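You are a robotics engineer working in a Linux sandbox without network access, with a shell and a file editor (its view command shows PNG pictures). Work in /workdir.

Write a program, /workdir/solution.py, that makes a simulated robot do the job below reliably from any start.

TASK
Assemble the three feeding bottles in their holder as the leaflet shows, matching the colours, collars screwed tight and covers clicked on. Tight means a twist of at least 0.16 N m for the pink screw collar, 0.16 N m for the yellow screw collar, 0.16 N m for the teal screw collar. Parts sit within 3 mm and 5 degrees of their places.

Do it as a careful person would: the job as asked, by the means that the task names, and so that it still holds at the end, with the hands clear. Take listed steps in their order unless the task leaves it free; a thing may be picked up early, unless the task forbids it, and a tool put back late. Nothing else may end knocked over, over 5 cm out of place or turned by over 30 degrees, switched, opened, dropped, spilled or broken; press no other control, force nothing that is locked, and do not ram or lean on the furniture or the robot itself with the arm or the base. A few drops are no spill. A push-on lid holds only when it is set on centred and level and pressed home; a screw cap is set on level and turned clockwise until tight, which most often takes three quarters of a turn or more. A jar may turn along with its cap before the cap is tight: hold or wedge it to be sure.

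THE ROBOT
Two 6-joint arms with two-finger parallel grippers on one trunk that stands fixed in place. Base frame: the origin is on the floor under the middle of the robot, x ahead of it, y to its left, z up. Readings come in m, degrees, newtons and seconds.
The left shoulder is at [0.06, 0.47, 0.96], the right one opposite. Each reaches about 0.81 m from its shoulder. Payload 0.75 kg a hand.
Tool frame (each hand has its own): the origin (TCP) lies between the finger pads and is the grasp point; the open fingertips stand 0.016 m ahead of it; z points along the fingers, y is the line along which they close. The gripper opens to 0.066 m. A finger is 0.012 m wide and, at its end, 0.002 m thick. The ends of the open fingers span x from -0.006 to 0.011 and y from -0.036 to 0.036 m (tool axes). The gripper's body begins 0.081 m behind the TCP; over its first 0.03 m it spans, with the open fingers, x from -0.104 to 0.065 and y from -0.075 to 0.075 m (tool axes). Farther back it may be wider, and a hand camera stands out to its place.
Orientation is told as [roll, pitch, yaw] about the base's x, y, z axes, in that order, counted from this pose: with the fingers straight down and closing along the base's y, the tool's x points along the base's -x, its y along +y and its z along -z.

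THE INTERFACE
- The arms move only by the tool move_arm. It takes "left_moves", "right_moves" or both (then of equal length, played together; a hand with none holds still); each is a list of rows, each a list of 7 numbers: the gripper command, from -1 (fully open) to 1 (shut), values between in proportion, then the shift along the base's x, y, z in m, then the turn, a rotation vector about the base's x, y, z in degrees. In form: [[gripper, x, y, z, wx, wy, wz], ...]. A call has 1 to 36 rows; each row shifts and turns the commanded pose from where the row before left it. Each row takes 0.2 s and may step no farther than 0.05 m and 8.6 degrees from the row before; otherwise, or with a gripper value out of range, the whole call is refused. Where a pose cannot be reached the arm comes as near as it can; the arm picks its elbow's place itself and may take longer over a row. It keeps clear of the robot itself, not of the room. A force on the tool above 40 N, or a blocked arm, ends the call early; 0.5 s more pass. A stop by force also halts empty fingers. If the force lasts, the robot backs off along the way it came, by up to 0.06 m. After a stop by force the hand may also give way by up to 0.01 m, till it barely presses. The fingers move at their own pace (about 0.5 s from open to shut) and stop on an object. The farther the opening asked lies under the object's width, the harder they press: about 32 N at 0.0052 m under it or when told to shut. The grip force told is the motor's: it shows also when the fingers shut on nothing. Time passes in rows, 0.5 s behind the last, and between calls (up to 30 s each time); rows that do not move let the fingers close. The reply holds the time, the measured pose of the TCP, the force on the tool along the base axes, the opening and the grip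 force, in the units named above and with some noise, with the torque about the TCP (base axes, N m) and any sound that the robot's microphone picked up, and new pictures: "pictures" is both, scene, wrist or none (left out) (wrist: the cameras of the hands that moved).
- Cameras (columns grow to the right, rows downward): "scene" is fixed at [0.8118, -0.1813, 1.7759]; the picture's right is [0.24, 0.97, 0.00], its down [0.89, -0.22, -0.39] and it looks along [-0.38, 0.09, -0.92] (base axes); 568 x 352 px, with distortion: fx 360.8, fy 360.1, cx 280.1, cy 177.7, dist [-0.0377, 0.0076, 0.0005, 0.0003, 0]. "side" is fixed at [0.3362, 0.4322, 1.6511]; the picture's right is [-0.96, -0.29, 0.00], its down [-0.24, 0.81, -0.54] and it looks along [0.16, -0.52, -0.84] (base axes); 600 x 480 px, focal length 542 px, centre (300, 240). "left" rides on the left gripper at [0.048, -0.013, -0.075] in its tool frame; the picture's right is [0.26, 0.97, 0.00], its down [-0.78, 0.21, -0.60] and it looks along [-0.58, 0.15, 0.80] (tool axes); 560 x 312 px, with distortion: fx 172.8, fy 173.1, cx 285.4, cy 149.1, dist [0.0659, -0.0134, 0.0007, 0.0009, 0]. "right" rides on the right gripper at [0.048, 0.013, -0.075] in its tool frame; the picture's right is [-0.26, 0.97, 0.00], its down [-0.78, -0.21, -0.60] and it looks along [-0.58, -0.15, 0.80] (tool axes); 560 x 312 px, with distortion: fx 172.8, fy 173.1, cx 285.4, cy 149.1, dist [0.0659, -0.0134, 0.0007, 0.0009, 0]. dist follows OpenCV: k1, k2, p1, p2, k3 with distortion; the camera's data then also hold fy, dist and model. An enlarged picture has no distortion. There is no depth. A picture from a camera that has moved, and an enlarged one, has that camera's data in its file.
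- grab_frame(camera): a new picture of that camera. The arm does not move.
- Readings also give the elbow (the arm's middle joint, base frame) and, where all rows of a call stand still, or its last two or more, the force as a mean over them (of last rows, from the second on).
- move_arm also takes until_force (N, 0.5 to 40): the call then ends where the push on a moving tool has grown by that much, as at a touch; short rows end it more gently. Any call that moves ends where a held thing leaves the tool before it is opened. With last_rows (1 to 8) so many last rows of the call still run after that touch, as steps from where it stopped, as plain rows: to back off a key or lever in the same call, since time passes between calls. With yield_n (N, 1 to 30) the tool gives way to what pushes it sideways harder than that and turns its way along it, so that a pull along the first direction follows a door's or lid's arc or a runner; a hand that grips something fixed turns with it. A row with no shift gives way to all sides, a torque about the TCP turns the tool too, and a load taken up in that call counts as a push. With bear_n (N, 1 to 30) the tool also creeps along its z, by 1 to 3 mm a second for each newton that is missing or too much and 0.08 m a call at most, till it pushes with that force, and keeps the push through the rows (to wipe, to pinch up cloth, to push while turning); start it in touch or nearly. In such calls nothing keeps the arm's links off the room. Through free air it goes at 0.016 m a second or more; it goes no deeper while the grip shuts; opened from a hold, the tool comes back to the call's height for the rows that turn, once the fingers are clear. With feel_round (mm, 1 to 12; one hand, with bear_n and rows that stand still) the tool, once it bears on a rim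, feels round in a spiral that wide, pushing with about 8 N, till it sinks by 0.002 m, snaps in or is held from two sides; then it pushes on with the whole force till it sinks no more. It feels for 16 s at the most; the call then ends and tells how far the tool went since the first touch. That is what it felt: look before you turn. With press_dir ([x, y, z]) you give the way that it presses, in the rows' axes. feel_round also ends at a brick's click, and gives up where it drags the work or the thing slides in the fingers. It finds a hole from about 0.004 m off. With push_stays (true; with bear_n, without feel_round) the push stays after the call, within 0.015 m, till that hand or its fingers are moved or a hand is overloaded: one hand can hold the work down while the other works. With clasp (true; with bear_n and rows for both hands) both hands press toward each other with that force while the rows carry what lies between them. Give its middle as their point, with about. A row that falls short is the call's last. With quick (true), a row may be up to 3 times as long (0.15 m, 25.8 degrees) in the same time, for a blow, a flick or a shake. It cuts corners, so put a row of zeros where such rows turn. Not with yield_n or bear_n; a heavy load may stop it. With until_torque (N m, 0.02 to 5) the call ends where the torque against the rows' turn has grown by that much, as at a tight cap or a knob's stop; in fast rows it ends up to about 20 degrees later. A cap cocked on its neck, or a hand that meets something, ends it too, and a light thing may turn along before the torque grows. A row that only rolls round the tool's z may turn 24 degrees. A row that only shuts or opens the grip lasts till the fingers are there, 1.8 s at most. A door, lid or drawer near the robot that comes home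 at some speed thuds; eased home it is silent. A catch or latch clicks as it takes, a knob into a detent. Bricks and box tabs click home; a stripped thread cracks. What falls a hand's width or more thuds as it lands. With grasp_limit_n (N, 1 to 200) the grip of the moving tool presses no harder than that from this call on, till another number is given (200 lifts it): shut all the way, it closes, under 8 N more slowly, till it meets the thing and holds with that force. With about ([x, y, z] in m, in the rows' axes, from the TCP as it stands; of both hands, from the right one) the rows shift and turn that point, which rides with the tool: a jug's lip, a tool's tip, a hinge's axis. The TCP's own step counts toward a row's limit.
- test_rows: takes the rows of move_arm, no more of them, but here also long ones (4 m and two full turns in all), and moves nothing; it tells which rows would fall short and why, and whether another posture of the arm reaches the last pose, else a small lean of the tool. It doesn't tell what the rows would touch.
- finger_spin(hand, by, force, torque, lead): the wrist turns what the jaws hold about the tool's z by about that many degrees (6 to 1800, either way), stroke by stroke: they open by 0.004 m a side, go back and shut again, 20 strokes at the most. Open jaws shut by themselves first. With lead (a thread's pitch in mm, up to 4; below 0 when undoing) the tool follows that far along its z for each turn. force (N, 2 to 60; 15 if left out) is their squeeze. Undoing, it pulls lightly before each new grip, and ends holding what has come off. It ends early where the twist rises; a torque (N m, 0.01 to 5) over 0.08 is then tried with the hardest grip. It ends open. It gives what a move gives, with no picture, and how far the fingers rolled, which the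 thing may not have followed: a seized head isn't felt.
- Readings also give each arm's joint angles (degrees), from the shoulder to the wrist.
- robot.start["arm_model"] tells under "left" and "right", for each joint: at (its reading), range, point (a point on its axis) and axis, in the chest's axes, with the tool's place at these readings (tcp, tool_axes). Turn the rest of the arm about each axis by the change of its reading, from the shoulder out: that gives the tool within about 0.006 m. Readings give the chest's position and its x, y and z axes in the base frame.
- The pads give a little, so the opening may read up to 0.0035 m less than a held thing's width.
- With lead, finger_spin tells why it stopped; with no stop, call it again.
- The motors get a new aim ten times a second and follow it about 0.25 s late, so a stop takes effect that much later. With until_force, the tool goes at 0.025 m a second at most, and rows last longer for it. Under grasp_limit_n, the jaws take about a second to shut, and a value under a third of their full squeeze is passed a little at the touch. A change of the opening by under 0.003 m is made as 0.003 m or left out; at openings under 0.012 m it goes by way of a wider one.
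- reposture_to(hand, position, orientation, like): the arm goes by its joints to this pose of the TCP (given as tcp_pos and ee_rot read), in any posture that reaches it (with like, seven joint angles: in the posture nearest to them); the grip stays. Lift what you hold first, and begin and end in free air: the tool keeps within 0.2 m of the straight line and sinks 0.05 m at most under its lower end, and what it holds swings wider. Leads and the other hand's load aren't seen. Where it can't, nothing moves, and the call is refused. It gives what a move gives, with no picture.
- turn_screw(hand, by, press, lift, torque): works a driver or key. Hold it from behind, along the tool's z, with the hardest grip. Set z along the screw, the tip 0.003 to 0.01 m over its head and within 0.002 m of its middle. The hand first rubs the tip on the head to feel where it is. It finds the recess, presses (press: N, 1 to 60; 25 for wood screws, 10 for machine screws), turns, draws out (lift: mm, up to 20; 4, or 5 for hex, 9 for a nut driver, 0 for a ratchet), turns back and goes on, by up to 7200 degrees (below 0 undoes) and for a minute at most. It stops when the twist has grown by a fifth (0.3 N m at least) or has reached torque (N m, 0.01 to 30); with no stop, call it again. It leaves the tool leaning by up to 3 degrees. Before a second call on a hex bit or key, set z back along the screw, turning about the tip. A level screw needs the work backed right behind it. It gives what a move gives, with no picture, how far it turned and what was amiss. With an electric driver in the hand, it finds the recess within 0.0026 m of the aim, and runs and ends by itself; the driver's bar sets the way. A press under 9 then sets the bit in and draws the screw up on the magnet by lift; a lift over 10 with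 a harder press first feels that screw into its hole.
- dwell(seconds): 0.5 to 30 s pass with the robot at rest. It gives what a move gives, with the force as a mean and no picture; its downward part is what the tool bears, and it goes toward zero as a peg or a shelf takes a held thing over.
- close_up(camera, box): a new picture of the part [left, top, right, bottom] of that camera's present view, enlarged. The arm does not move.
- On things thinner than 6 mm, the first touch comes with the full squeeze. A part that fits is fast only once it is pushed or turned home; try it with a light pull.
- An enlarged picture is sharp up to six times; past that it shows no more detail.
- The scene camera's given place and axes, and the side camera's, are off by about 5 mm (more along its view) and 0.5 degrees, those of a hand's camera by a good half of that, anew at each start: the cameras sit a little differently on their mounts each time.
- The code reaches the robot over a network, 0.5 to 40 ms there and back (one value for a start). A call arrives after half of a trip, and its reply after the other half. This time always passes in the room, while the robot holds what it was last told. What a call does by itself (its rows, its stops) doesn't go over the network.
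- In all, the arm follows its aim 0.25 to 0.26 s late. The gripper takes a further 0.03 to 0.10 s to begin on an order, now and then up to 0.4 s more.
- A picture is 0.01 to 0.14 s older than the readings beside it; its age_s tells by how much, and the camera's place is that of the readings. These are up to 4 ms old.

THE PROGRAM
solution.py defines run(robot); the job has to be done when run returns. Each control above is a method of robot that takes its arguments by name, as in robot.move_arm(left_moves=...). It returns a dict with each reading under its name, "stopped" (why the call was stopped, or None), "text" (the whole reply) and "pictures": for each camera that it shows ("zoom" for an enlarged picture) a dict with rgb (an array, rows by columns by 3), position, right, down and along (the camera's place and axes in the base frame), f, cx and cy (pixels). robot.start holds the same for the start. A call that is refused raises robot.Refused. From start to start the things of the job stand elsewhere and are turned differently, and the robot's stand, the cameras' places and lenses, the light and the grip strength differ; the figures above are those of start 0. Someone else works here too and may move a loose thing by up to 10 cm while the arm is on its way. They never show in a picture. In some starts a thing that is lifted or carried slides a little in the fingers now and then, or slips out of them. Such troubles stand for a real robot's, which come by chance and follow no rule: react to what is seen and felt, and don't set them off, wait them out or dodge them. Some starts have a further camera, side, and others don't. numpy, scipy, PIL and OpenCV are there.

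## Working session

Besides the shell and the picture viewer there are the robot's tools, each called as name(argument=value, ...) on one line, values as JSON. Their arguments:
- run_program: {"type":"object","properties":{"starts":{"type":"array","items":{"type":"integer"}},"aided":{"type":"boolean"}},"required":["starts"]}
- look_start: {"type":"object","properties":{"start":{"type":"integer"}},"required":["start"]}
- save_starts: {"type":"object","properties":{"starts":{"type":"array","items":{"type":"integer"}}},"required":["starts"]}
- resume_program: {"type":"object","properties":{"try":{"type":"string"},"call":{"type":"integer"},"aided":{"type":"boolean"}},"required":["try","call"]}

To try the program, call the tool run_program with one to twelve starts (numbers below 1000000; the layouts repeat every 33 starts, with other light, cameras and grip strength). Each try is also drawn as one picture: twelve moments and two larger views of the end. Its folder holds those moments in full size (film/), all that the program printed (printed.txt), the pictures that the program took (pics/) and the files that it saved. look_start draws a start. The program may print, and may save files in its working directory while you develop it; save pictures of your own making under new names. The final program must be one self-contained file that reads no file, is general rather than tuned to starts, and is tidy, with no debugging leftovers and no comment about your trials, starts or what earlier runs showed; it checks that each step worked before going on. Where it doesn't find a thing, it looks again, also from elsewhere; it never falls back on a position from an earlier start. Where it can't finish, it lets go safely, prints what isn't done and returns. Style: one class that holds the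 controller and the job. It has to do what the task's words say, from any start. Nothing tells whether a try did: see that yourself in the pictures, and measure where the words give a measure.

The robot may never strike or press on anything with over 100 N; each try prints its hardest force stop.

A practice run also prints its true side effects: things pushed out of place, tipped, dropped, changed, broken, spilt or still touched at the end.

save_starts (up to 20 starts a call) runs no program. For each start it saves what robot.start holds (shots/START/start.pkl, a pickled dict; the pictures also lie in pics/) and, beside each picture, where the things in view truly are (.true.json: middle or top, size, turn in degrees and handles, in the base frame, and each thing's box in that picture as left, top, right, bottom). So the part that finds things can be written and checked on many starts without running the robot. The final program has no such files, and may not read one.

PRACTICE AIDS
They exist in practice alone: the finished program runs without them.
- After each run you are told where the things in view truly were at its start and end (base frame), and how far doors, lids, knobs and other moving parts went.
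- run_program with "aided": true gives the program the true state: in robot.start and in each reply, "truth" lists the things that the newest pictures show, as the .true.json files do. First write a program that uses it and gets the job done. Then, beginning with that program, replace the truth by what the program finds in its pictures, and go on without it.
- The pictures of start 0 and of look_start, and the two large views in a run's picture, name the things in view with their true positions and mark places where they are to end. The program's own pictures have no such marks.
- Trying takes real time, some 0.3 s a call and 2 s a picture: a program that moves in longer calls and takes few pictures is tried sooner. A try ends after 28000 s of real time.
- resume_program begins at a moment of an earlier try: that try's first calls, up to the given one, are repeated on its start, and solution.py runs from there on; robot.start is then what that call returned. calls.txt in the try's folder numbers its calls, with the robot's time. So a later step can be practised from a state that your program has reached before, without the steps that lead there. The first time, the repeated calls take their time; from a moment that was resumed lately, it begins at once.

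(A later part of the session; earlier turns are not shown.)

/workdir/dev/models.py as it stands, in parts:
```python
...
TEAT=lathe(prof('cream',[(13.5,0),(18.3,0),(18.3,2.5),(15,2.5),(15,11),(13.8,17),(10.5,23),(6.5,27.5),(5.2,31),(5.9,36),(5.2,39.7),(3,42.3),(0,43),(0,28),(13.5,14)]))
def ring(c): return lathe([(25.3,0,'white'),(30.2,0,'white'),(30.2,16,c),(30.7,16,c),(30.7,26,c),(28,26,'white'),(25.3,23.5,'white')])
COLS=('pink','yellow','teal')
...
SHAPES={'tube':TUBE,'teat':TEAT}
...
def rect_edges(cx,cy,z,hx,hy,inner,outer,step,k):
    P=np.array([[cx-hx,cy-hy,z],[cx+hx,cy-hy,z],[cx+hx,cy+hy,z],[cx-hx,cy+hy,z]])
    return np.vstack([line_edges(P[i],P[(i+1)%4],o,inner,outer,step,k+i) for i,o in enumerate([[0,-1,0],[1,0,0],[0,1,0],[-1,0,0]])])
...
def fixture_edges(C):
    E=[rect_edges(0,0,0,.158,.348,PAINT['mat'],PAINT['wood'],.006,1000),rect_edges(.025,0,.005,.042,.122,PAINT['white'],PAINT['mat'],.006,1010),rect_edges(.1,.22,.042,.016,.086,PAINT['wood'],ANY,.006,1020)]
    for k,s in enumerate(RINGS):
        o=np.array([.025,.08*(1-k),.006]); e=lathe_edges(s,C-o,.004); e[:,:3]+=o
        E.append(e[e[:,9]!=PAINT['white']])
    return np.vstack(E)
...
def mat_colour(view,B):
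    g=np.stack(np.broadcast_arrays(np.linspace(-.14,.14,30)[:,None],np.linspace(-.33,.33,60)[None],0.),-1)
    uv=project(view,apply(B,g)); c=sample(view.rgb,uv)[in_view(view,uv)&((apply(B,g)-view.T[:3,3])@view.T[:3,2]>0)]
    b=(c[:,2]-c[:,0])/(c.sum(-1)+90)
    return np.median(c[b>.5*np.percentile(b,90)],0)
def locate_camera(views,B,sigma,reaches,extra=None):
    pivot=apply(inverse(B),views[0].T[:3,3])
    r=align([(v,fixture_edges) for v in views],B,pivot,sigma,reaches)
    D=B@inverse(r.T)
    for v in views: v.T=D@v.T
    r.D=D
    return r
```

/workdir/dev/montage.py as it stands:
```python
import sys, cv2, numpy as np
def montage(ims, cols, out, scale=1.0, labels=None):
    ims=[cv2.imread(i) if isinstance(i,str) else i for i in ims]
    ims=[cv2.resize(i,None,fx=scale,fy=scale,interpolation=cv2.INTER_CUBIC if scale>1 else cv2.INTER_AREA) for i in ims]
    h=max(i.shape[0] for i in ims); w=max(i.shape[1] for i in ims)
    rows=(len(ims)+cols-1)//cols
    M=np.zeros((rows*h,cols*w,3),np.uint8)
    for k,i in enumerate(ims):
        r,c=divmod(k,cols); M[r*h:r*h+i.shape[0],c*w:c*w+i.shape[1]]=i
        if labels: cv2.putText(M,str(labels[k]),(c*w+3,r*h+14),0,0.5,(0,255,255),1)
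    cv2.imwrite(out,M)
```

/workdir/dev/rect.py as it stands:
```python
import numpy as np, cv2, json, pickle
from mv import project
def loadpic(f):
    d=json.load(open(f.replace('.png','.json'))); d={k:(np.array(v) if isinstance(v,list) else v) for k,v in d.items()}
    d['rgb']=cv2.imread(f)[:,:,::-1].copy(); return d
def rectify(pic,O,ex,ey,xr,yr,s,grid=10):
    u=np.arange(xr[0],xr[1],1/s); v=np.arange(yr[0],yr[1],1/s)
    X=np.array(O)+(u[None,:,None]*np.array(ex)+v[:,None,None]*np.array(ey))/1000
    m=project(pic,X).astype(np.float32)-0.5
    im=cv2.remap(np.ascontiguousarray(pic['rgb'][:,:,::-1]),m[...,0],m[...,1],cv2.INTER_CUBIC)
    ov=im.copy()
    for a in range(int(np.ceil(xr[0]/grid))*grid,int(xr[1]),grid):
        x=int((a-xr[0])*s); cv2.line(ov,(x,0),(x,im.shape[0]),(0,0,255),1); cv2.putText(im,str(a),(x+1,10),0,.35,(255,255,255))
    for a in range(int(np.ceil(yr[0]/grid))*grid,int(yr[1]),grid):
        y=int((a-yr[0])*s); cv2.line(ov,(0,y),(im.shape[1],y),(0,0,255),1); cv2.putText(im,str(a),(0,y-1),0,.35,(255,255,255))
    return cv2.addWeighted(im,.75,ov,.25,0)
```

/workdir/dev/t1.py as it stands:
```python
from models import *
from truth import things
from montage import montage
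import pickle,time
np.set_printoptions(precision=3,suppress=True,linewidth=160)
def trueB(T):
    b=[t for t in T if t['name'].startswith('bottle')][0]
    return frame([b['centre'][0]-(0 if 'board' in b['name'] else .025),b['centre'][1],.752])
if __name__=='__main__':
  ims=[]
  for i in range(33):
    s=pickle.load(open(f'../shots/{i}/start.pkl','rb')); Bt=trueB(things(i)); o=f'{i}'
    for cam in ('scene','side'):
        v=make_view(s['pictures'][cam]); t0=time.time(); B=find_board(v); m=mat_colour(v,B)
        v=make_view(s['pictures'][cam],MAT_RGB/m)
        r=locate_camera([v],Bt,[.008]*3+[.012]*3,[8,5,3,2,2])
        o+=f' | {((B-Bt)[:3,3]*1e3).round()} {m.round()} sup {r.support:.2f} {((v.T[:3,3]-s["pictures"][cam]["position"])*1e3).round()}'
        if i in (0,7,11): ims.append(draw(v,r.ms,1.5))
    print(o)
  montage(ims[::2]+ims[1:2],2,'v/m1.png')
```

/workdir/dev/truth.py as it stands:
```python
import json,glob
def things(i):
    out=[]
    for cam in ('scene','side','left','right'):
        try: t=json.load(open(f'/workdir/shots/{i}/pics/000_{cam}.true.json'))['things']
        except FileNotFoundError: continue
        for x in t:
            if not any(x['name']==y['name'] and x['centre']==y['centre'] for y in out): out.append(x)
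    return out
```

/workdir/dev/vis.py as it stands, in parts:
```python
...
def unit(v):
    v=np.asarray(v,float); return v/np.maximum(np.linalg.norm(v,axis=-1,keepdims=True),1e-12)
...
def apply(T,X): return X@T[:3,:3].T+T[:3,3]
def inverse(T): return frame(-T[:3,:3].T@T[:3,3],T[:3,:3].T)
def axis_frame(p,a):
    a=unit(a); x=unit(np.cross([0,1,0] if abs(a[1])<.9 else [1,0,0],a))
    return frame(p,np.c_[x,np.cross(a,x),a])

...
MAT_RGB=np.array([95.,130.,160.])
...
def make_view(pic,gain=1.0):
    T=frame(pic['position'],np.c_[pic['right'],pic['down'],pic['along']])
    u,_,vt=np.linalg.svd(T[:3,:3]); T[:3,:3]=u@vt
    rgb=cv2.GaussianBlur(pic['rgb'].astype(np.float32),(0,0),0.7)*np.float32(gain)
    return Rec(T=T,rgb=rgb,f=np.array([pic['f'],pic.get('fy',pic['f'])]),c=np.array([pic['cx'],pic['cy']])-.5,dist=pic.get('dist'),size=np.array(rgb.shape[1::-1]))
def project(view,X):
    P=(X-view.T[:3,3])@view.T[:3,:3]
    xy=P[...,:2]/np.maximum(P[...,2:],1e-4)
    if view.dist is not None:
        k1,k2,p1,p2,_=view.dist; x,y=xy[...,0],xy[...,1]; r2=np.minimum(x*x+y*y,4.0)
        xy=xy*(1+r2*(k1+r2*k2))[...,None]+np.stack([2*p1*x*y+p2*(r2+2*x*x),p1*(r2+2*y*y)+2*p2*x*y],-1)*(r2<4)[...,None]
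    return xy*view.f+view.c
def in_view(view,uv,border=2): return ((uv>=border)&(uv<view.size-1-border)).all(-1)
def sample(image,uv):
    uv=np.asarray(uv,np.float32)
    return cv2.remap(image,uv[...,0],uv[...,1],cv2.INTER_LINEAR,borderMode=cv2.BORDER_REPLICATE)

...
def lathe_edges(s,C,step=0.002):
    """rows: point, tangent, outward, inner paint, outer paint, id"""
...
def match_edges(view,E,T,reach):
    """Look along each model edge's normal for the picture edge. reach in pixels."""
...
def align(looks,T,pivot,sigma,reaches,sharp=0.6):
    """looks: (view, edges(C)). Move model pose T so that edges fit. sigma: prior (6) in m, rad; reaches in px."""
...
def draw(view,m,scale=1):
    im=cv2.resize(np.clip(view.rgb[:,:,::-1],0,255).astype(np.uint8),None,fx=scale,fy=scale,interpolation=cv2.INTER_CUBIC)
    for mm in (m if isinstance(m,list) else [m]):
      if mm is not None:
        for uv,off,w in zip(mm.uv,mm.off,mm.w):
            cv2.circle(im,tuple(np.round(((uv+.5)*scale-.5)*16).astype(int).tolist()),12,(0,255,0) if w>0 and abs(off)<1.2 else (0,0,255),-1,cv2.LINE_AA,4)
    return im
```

View /workdir/dev/v/m1.png

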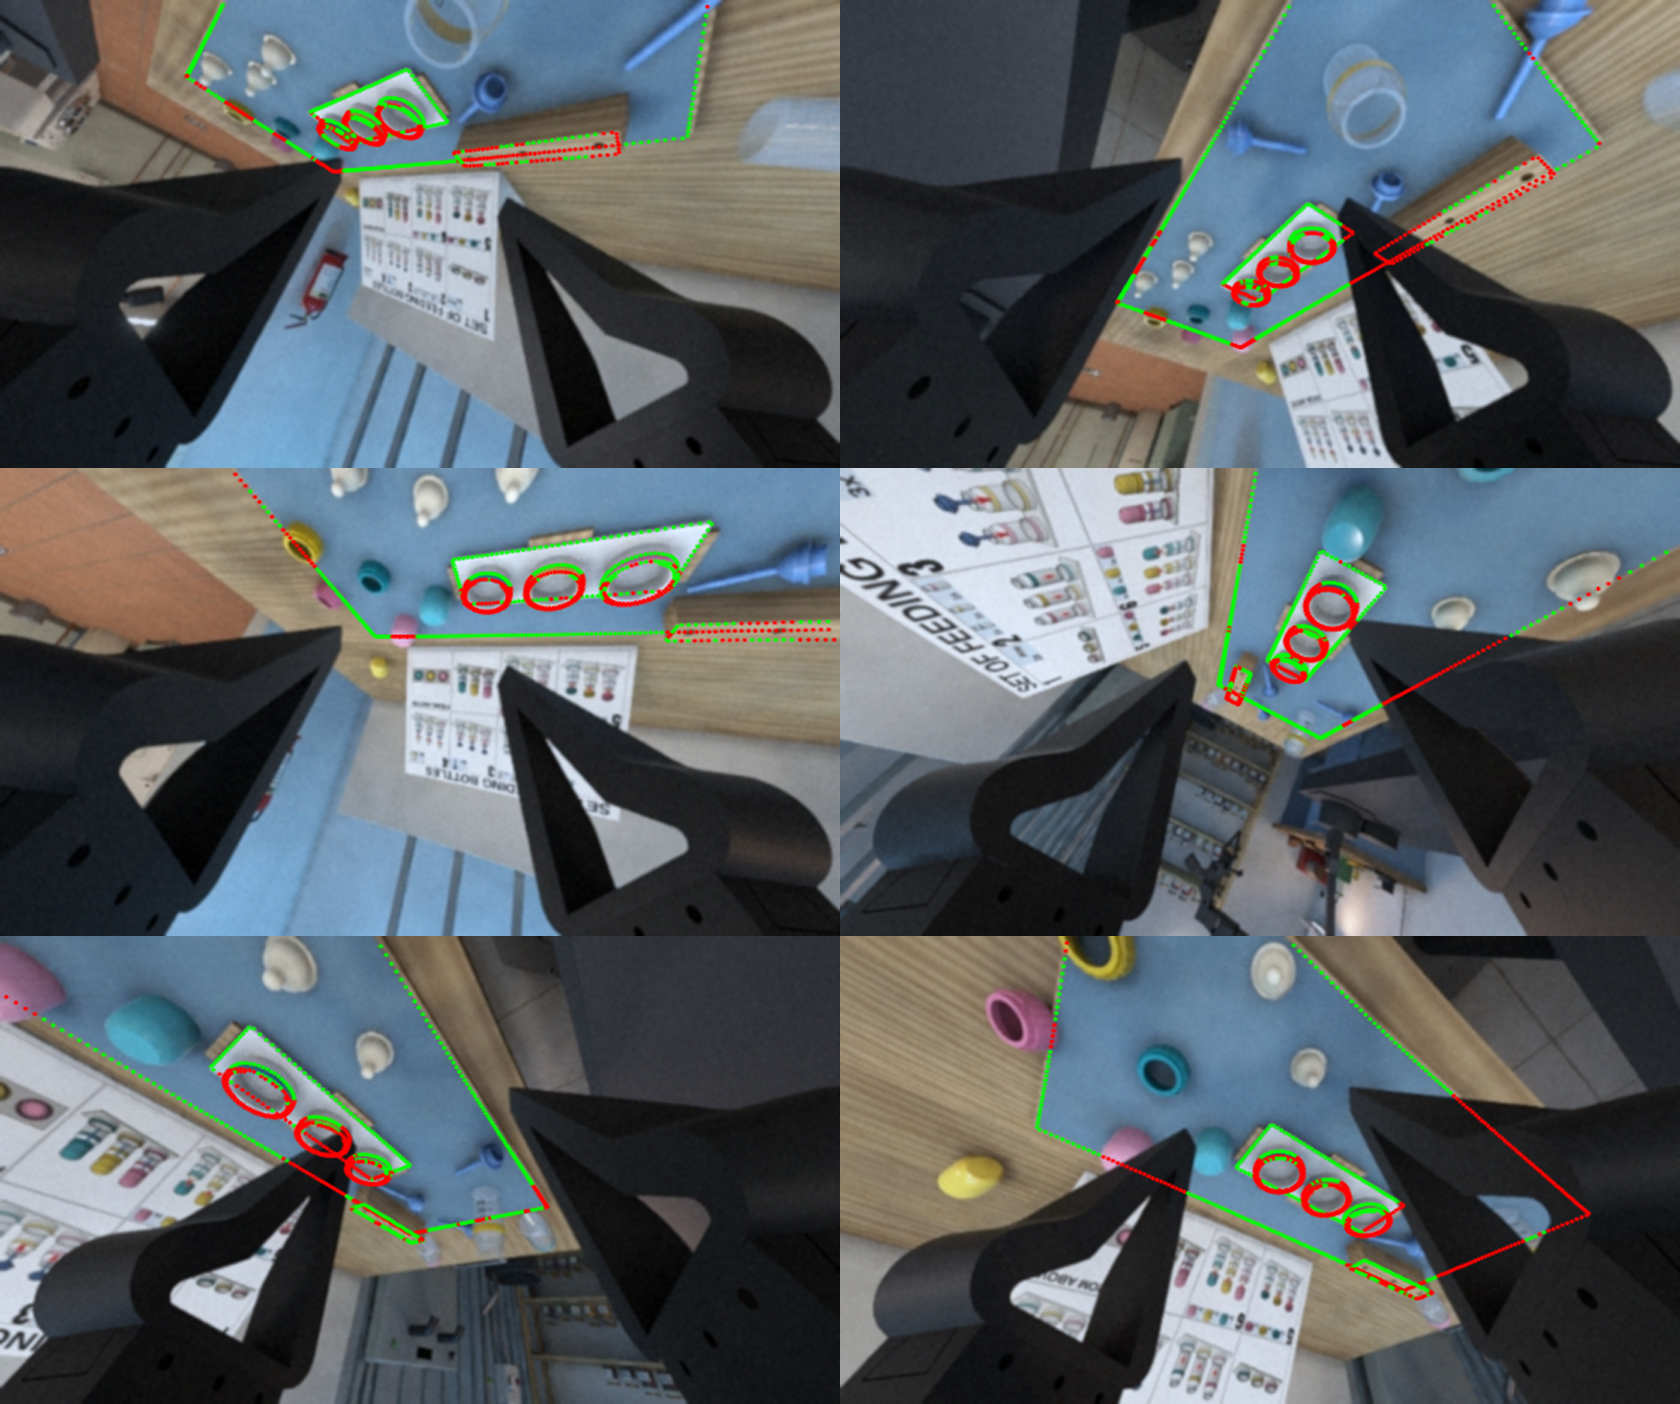

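```bash
cd /workdir/dev; cat > ba.py <<'E'
from t1 import *
import collections
def bundle(groups,reach=3,prior=.002,fix=()):
    """groups: list of (views, edgesfn, T, pivot, centrefn). Solves per-id horizontal and vertical shifts."""
    rows=[]
    for gi,(views,fn,T,pivot) in enumerate(groups):
        p=apply(T,pivot)
        for v in views:
            m=match_edges(v,fn(apply(inverse(T),v.T[:3,3])),T,reach)
            if m is None: continue
            k=m.w>0; E=m.E[k]; g=m.g[k]; gl=g@T[:3,:3]
            o=np.c_[E[:,4],-E[:,3],0*E[:,3]]
            o=np.where((E[:,11]>=100)[:,None]&(E[:,11]<1000)[:,None],E[:,6:9]*[1,1,0],o); o=unit(o)
            rows.append((gi,np.c_[g,np.cross(m.X[k]-p,g)],(gl*o).sum(1),gl[:,2],E[:,11].astype(int),m.off[k],m.w[k]))
    ids=sorted(set(np.concatenate([r[4] for r in rows]))); ix={k:i for i,k in enumerate(ids)}
    n=6*len(groups)+2*len(ids); N=sum(len(r[5]) for r in rows); J=np.zeros((N,n)); o=0
    for gi,Jp,a,b,k,off,w in rows:
        i=np.arange(o,o+len(k)); J[i,6*gi:6*gi+6]=Jp; c=6*len(groups)+2*np.array([ix[x] for x in k],int); J[i,c]=a; J[i,c+1]=b; o+=len(k)
    r=np.concatenate([x[5] for x in rows]); w=np.concatenate([x[6] for x in rows]); K=np.concatenate([x[4] for x in rows])
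    pr=np.r_[np.tile([.02]*3+[.1]*3,len(groups)),[prior]*2*len(ids)]
    for k,a in fix:
        if k in ix: pr[6*len(groups)+2*ix[k]+a]=1e-6
    x=np.zeros(n)
    for s in (3,2,1.5,1,.8,.8):
        W=w/(1+((r-J@x)/s)**2)**2/s**2/8; H=J.T@(J*W[:,None])+np.diag(pr**-2.); x=np.linalg.solve(H,J.T@(W*r))
    sd=np.sqrt(np.diag(np.linalg.inv(H))); o=6*len(groups); e=r-J@x
    for k in ids: i=o+2*ix[k]; print(f'  id {k} n={(K==k).sum()} dr {x[i]*1e3:.2f}±{sd[i]*1e3:.2f} dh {x[i+1]*1e3:.2f}±{sd[i+1]*1e3:.2f} mad {np.median(np.abs(e[K==k])):.2f}')
def statics(st):
    log,shots,start=pickle.load(open(f'../runs/005_start{st}/log.pkl','rb')); B=trueB(start['truth']); out={}
    for cam in ('scene','side'):
        S=[s for s in shots if s['cam']==cam]; gain=MAT_RGB/mat_colour(make_view(S[0]['pic']),B)
        V=[make_view(s['pic'],gain) for s in S]
        D=locate_camera(V[:1],B,[.008]*3+[.012]*3,[8,5,3,2]).D
        for v in V[1:]: v.T=D@v.T
        r=locate_camera(V,B,[.008]*3+[.012]*3,[10,6,3,3]); out[cam]=(V,S,r)
    return B,out,shots,start
if __name__=='__main__':
    G=[]; cal=pickle.load(open('cal1.pkl','rb'))
    for st in (4,5):
        B,out,shots,start=statics(st)
        for cam,(V,S,r) in out.items():
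            G.append((V,fixture_edges,B,np.zeros(3)))
            print(st,cam,[mat_colour(v,B).round().tolist() for v,s in zip(V,S) if s['tag'] in('holder','')])
        for hand in ('left','right'):
            S=[s for s in shots if s['cam']==hand and s['tag']=='cal']; gain=MAT_RGB/np.median([mat_colour(make_view(s['pic']),B) for s in S],0)
            for s,c in zip(S,cal[st,hand]):
                v=make_view(s['pic'],gain); v.T=c[2]@c[5]; G.append(([v],fixture_edges,B,np.zeros(3)))
    bundle(G,5,fix=[(1000+i,1) for i in range(4)]+[(1010,0),(1012,0),(1011,0),(1013,0)][:0]+[(1000,0),(1002,0),(1001,0)])
E
python3 ba.py
```

```text
4 scene [[95.0, 130.0, 160.0], [94.0, 129.0, 159.0], [98.0, 134.0, 164.0], [90.0, 126.0, 158.0]]
4 side [[95.0, 130.0, 160.0], [94.0, 129.0, 159.0], [96.0, 131.0, 160.0], [93.0, 128.0, 159.0]]
5 scene [[95.0, 130.0, 160.0], [88.0, 123.0, 152.0], [90.0, 124.0, 153.0], [84.0, 117.0, 147.0]]
5 side [[94.0, 128.0, 158.0], [89.0, 122.0, 152.0], [89.0, 123.0, 153.0], [92.0, 127.0, 159.0]]
  id 3 n=3259 dr -0.24±0.14 dh 1.61±0.31 mad 0.16
  id 4 n=3530 dr 0.01±0.05 dh 0.91±0.23 mad 0.32
  id 5 n=3109 dr -0.04±0.05 dh 1.05±0.23 mad 0.55
  id 103 n=354 dr -0.13±0.13 dh -0.00±2.00 mad 0.34
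  id 1000 n=1305 dr -0.00±0.00 dh 0.00±0.00 mad 0.23
  id 1001 n=4779 dr -0.00±0.00 dh -0.00±0.00 mad 0.25
  id 1002 n=2063 dr -0.00±0.00 dh -0.00±0.00 mad 0.27
  id 1003 n=4250 dr -0.98±0.16 dh -0.00±0.00 mad 0.14
  id 1010 n=877 dr 0.45±0.31 dh 2.81±0.59 mad 0.48
  id 1011 n=2420 dr 0.38±0.18 dh 3.47±0.36 mad 0.48
  id 1012 n=1013 dr 0.13±0.21 dh 3.07±0.46 mad 0.49
  id 1013 n=2681 dr 0.07±0.16 dh 1.95±0.35 mad 0.18
  id 1020 n=301 dr -0.36±0.55 dh 0.92±0.91 mad 0.43
  id 1021 n=1125 dr 0.60±0.34 dh 1.06±0.66 mad 2.33
  id 1022 n=170 dr 0.14±1.69 dh -0.10±1.78 mad 2.73
  id 1023 n=1354 dr 0.72±0.57 dh 0.21±0.91 mad 2.36
```

```bash
cd /workdir/dev; python3 - <<'E'
import re
s=open('models.py').read()
s=s.replace("rect_edges(.025,0,.005,.042,.122","rect_edges(.025,0,.0075,.042,.122").replace("(30.2,16,c),(30.7,16,c),(30.7,26,c),(28,26,'white'),(25.3,23.5,'white')","(30.2,17,c),(30.7,17,c),(30.7,26.3,c),(28,26.3,'white'),(25.3,23.5,'white')")
open('models.py','w').write(s)
E
python3 -c "
from ba import *
ims=[]
for st in (4,5):
    B,out,shots,start=statics(st)
    for cam,(V,S,r) in out.items():
        for v,s,m in list(zip(V,S,r.ms))[-2:]:
            ims.append(draw(v,m)[:352,:568])
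montage(ims[:2]+ims[2:3]+ims[5:8],3,'v/m1.png',1.1)
from rect import rectify
ims=[]
for i in range(0,33,2):
    s=pickle.load(open(f'../shots/{i}/start.pkl','rb')); B=trueB(things(i))
    v=make_view(s['pictures']['scene']); v=make_view(s['pictures']['scene'],MAT_RGB/mat_colour(v,B)); locate_camera([v],B,[.008]*3+[.012]*3,[8,5,3,2,2])
    g=np.stack(np.broadcast_arrays(np.arange(.2,-.05,-.001)[:,None],np.arange(.38,-.17,-.001)[None],.035),-1)
    im=np.clip(sample(v.rgb,project(v,apply(B,g)))[:,:,::-1],0,255).astype(np.uint8).copy()
    cv2.rectangle(im,(380-306,84),(380-134,116),(0,0,255))
    for k in (-80,0,80): cv2.circle(im,(380-k,175),31,(0,0,255))
    ims.append(im)
montage(ims[:16],4,'v/m2.png',.7)
"
```

```text
(no output)
```

View /workdir/dev/v/m1.png

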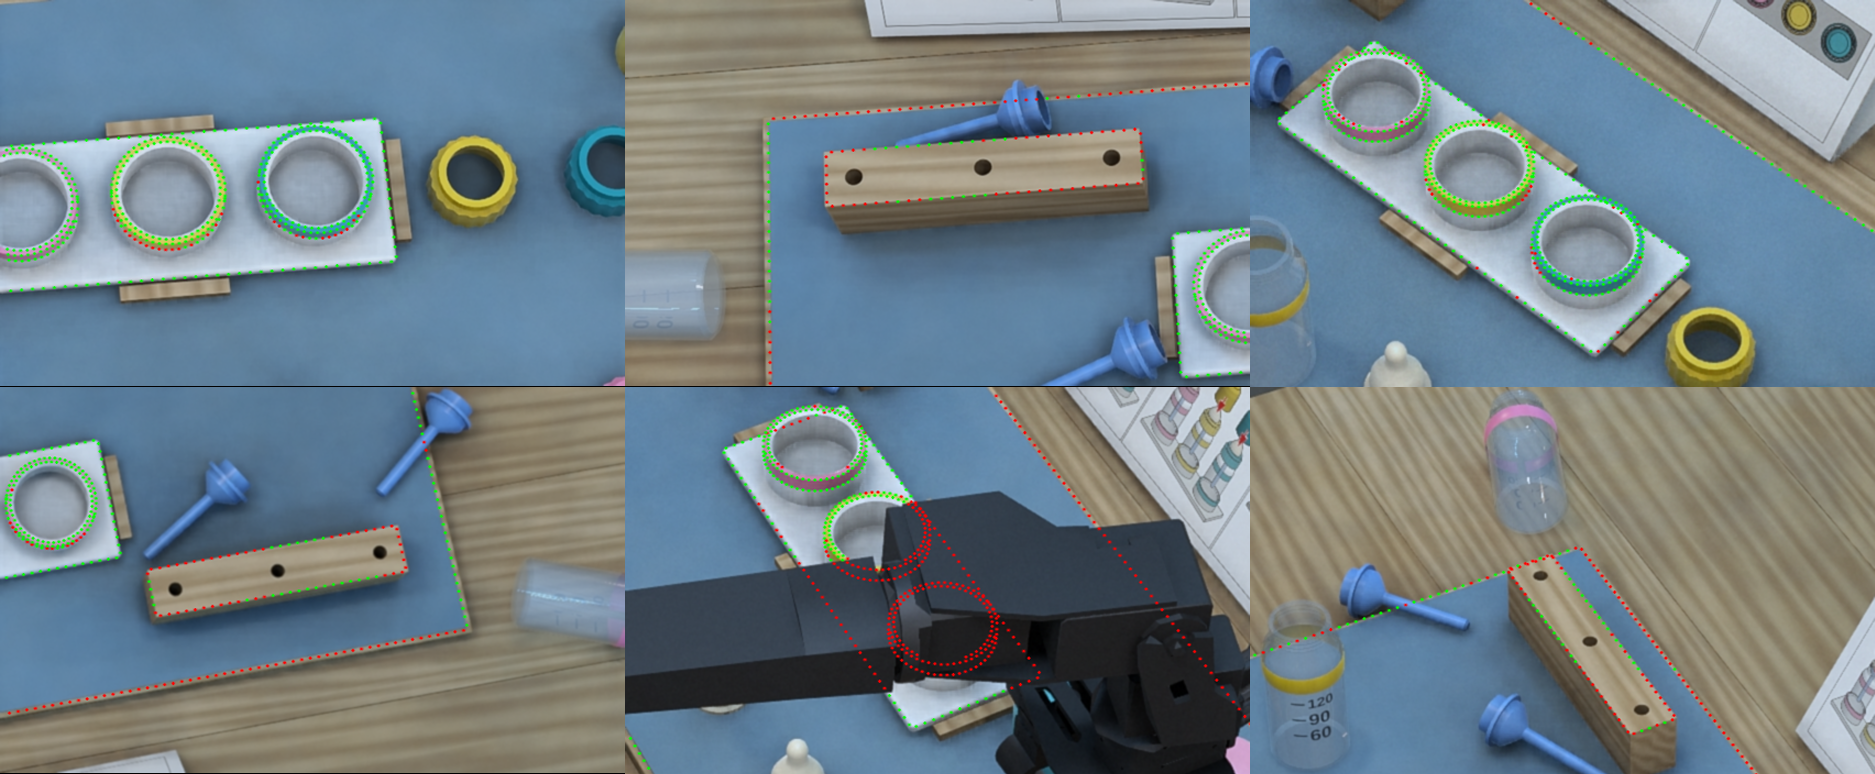

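View /workdir/dev/v/m2.png

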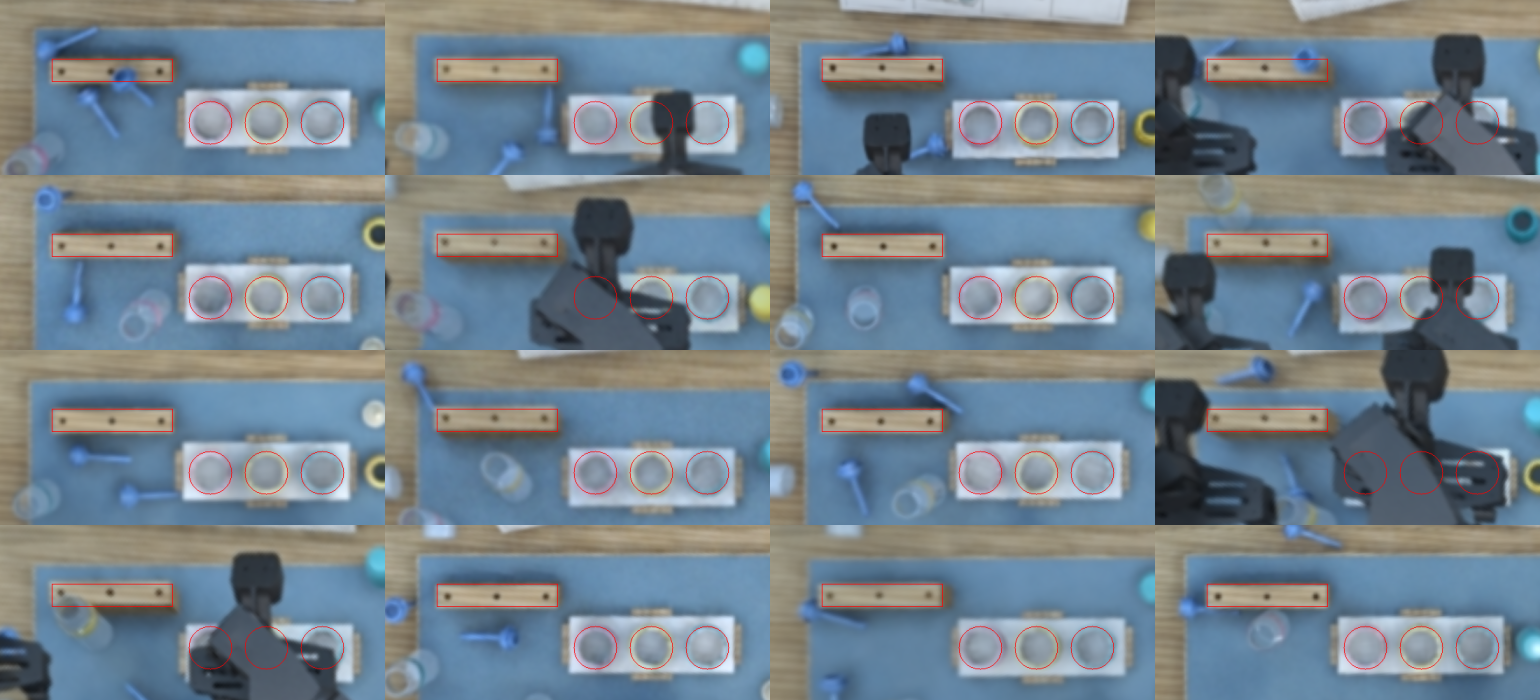

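```bash
cd /workdir/dev; sed -i 's/rect_edges(0,0,0,.158,.348/rect_edges(0,0,0,.157,.347/' models.py; sed -i 's/fix=\[(1000+i,1) for i in range(4)\].*/fix=[(1000+i,1) for i in range(4)]+[(1000,0),(1002,0),(1001,0)])/' ba.py; python3 t2.py >/dev/null; python3 ba.py | grep id
cat > ba2.py <<'E'
from ba import *
def key(n):
    w=n.split(); return w[-1] if w[-1] in('tube','teat') else w[0]+' '+w[-1]
def pose_from_truth(t,az):
    s=SHAPES[key(t['name'])]; ti=np.radians(t['tilt']); a=np.array([np.sin(ti)*np.cos(az),np.sin(ti)*np.sin(az),np.cos(ti)])
    return s,axis_frame(np.array(t['centre'])-a*s.height/2,a)
if __name__=='__main__':
  G=collections.defaultdict(list); ims=[]
  for st in (4,5):
    B,out,shots,start=statics(st); V=out['scene'][0][1:]+out['side'][0][1:]
    for t in start['truth']:
        if t['name'].startswith('bottle'): continue
        VV=[v for v in V if in_view(v,project(v,np.array(t['centre'])),40)]
        if not VV: continue
        best=None
        for az in np.arange(0,6.28,.3) if t['tilt']>1 else [0]:
            s,T=pose_from_truth(t,az); fn=lambda C,s=s: lathe_edges(s,C)
            r=align([(v,fn) for v in VV],T,np.array([0,0,s.height/2]),[.002]*3+[.15 if t['tilt'] else .005]*3,[16,8,4,3])
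            if best is None or r.count>best.count: best=r
        c=apply(best.T,np.array([0,0,s.height/2]))
        print(st,t['name'],t['tilt'],len(VV),((c-t['centre'])*1e3).round(1),np.degrees(np.arccos(best.T[2,2])).round(1),round(best.support,2))
        G[t['name'].split()[-1]].append((VV,fn,best.T,np.array([0,0,s.height/2])))
        u,w=project(VV[0],c).astype(int); 
        if t['tilt']>1 or st==4: ims.append(cv2.getRectSubPix(draw(VV[0],best.ms[0],1.5),(300,300),(u*1.5,w*1.5)))
  montage(ims[:18],6,'v/m1.png')
  for k,g in G.items(): print(k); bundle(g,4,.001,fix=[(1,1)])
E
python3 ba2.py
```

```text
4 side [[95.0, 130.0, 160.0], [93.0, 129.0, 159.0], [96.0, 131.0, 160.0], [93.0, 128.0, 159.0]]
5 side [[94.0, 128.0, 158.0], [89.0, 122.0, 152.0], [89.0, 123.0, 153.0], [92.0, 127.0, 159.0]]
  id 3 n=3233 dr -0.22±0.14 dh 1.00±0.28 mad 0.15
  id 4 n=3587 dr -0.05±0.05 dh 0.89±0.18 mad 0.27
  id 5 n=3121 dr -0.09±0.05 dh 0.97±0.18 mad 0.53
  id 103 n=244 dr -0.12±0.15 dh 0.00±2.00 mad 0.31
  id 1000 n=1305 dr -0.00±0.00 dh 0.00±0.00 mad 0.20
  id 1001 n=4784 dr -0.00±0.00 dh -0.00±0.00 mad 0.22
  id 1002 n=2081 dr -0.00±0.00 dh -0.00±0.00 mad 0.22
  id 1003 n=4263 dr -0.47±0.13 dh -0.00±0.00 mad 0.15
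  id 1010 n=868 dr 0.03±0.26 dh 1.15±0.53 mad 0.34
  id 1011 n=2401 dr 0.12±0.18 dh 0.95±0.35 mad 0.50
  id 1012 n=1019 dr -0.13±0.20 dh 1.33±0.40 mad 0.39
  id 1013 n=2679 dr -0.10±0.15 dh 0.13±0.33 mad 0.21
  id 1020 n=294 dr -0.25±0.59 dh 0.73±0.92 mad 0.40
  id 1021 n=1084 dr 0.40±0.32 dh 0.87±0.63 mad 2.23
  id 1022 n=174 dr 0.22±1.29 dh -0.10±1.57 mad 2.48
  id 1023 n=1342 dr 1.10±0.59 dh 0.38±0.98 mad 2.30
4 pink feeding bottle 90 3 [ 0.1 -0.9 -0.9] 88.5 0.56
4 blue vent tube 79 5 [-1.  -0.3 -0.7] 79.1 0.84
4 silicone teat 23 2 [ 0.2 -0.1  0.3] 23.2 0.64
4 yellow feeding bottle 0 4 [-1.3 -1.3 -2. ] 0.1 0.62
4 blue vent tube 79 4 [0.4 0.8 0.4] 79.3 0.48
4 silicone teat 0 4 [0.6 0.5 0.5] 0.0 0.12
4 teal feeding bottle 0 1 [-0.3  0.2 -0.1] 0.1 0.52
4 blue vent tube 79 6 [-0.1  0.2 -0.7] 78.4 0.72
4 silicone teat 111 2 [-0.1 -0.4 -0.5] 110.4 0.44
4 pink screw collar 0 2 [-0.5 -0.6  0.9] 0.1 0.83
4 pink teat cover 0 3 [-0.6 -0.7  0.3] 0.0 0.7
4 yellow screw collar 0 4 [-0.  -0.3  0.8] 0.3 0.79
4 yellow teat cover 0 3 [ 0.2 -0.7  0. ] 0.0 0.16
4 teal screw collar 0 5 [-0.4 -0.5  1.5] 0.3 0.88
4 teal teat cover 0 2 [0. 0. 0.] 0.0 0.0
5 pink feeding bottle 90 3 [-0.6 -1.4 -0.7] 91.2 0.51
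5 blue vent tube 79 5 [-0.   0.4 -0.7] 78.7 0.83
5 silicone teat 0 4 [0.3 1.1 0.9] 0.0 0.2
5 yellow feeding bottle 0 5 [-0.2  0.3 -1. ] 0.1 0.47
5 blue vent tube 88 7 [ 0.3  0.4 -0.5] 88.3 0.65
5 silicone teat 0 4 [-0.  0.  0.] 0.0 0.0
5 teal feeding bottle 90 3 [ 0.1 -1.6 -1.5] 91.4 0.47
5 blue vent tube 79 7 [ 0.  -0.3 -0.4] 79.4 0.78
5 silicone teat 0 2 [-0.2  0.5  0.3] 0.0 0.23
5 pink screw collar 19 3 [ 0.1 -0.3  0.7] 19.9 0.79
5 pink teat cover 0 4 [ 0.6 -0.4  0. ] 0.0 0.25
5 yellow screw collar 0 2 [-0.2 -0.1  0.5] 0.2 0.78
5 yellow teat cover 91 2 [ 1.5 -1.4  1.6] 90.1 0.64
5 teal screw collar 0 3 [-0.1 -0.   0.6] 0.1 0.48
5 teal teat cover 0 4 [ 0.  -1.   0.5] 0.0 0.17
bottle
  id 1 n=506 dr -0.63±0.22 dh -0.00±0.00 mad 1.21
  id 2 n=877 dr -0.30±0.20 dh -0.08±0.38 mad 1.35
  id 3 n=611 dr -0.02±0.13 dh -1.08±0.32 mad 0.23
  id 4 n=693 dr 0.24±0.13 dh -0.17±0.33 mad 0.28
  id 5 n=396 dr -0.27±0.42 dh 0.14±0.71 mad 1.11
  id 7 n=865 dr 0.36±0.15 dh 0.83±0.42 mad 1.02
  id 8 n=721 dr 0.14±0.13 dh 0.78±0.42 mad 0.73
  id 101 n=14 dr -0.02±0.94 dh 0.02±0.94 mad 2.28
  id 102 n=1319 dr -0.22±0.09 dh -0.00±1.00 mad 0.69
  id 103 n=45 dr 0.29±0.33 dh 0.00±1.00 mad 0.45
  id 104 n=151 dr 0.04±0.35 dh 0.01±0.96 mad 0.47
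  id 105 n=60 dr 0.09±0.81 dh 0.08±0.84 mad 2.03
  id 106 n=181 dr 0.63±0.22 dh 0.00±1.00 mad 0.86
tube
  id 1 n=257 dr -0.47±0.33 dh 0.00±0.00 mad 0.50
  id 2 n=236 dr 0.02±0.30 dh 0.35±0.24 mad 0.40
  id 4 n=738 dr -0.06±0.16 dh -0.31±0.21 mad 0.38
  id 6 n=965 dr -0.05±0.11 dh -0.36±0.19 mad 0.24
  id 7 n=1085 dr -0.38±0.12 dh -0.25±0.19 mad 0.27
  id 9 n=972 dr -0.27±0.13 dh 0.29±0.20 mad 0.28
  id 10 n=457 dr -0.75±0.17 dh 0.25±0.23 mad 0.16
  id 101 n=59 dr -0.12±0.75 dh 0.12±0.75 mad 0.73
  id 102 n=1908 dr -0.15±0.05 dh 0.00±1.00 mad 0.19
  id 103 n=512 dr 0.22±0.74 dh -0.24±0.69 mad 0.38
  id 104 n=79 dr 0.06±0.20 dh 0.00±1.00 mad 0.18
  id 106 n=58 dr -0.27±0.27 dh 0.00±1.00 mad 0.40
  id 108 n=183 dr -0.04±0.14 dh -0.00±1.00 mad 0.17
teat
  id 0 n=30 dr -0.21±0.74 dh 0.25±0.85 mad 0.95
  id 1 n=321 dr 0.16±0.33 dh -0.00±0.00 mad 0.14
  id 2 n=181 dr 0.05±0.34 dh -0.02±0.44 mad 0.85
  id 4 n=12 dr 0.10±0.50 dh 0.02±0.99 mad 0.18
  id 5 n=12 dr 0.06±0.54 dh 0.02±0.94 mad 0.22
  id 6 n=10 dr -0.20±0.68 dh -0.16±0.83 mad 0.22
  id 9 n=15 dr -0.05±0.50 dh -0.00±1.00 mad 0.18
  id 10 n=9 dr 0.07±0.67 dh 0.07±0.90 mad 0.19
  id 11 n=16 dr 0.01±0.79 dh 0.16±0.66 mad 0.37
  id 101 n=12 dr 0.07±0.66 dh 0.00±1.00 mad 0.22
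  id 103 n=26 dr 0.11±0.44 dh -0.00±1.00 mad 0.37
  id 104 n=26 dr 0.27±0.39 dh 0.05±0.98 mad 0.31
  id 105 n=20 dr -0.02±0.58 dh -0.01±0.89 mad 0.25
  id 106 n=20 dr -0.13±0.73 dh -0.12±0.79 mad 0.36
  id 107 n=12 dr 0.13±0.52 dh 0.05±0.95 mad 0.18
  id 108 n=39 dr 0.04±0.38 dh -0.01±0.99 mad 0.39
  id 109 n=21 dr 0.07±0.43 dh 0.01±0.99 mad 0.25
  id 110 n=11 dr 0.19±0.76 dh 0.16±0.84 mad 0.25
collar
  id 0 n=231 dr 0.68±0.37 dh 0.42±0.73 mad 0.21
  id 1 n=575 dr 0.09±0.17 dh 0.00±0.00 mad 0.51
  id 2 n=1198 dr 0.05±0.08 dh -0.05±0.35 mad 0.52
  id 4 n=1076 dr 0.02±0.08 dh 0.04±0.35 mad 0.10
  id 5 n=861 dr 0.23±0.06 dh -0.01±0.35 mad 0.08
  id 6 n=438 dr 0.35±0.17 dh -0.43±0.47 mad 0.19
  id 101 n=305 dr 0.17±0.12 dh 0.00±1.00 mad 0.71
  id 103 n=106 dr -0.04±0.18 dh -0.00±1.00 mad 0.14
cover
  id 1 n=261 dr -0.08±0.30 dh 0.00±0.00 mad 0.18
  id 2 n=74 dr 0.16±0.27 dh -0.01±0.97 mad 0.17
  id 3 n=200 dr 0.29±0.40 dh -0.30±0.71 mad 0.25
  id 4 n=284 dr 1.54±0.33 dh -0.56±0.36 mad 0.42
  id 101 n=267 dr 0.26±0.17 dh 0.01±1.00 mad 0.20
  id 102 n=98 dr 0.32±0.30 dh 0.06±0.98 mad 0.19
  id 103 n=14 dr 0.13±0.83 dh 0.14±0.81 mad 0.61
```

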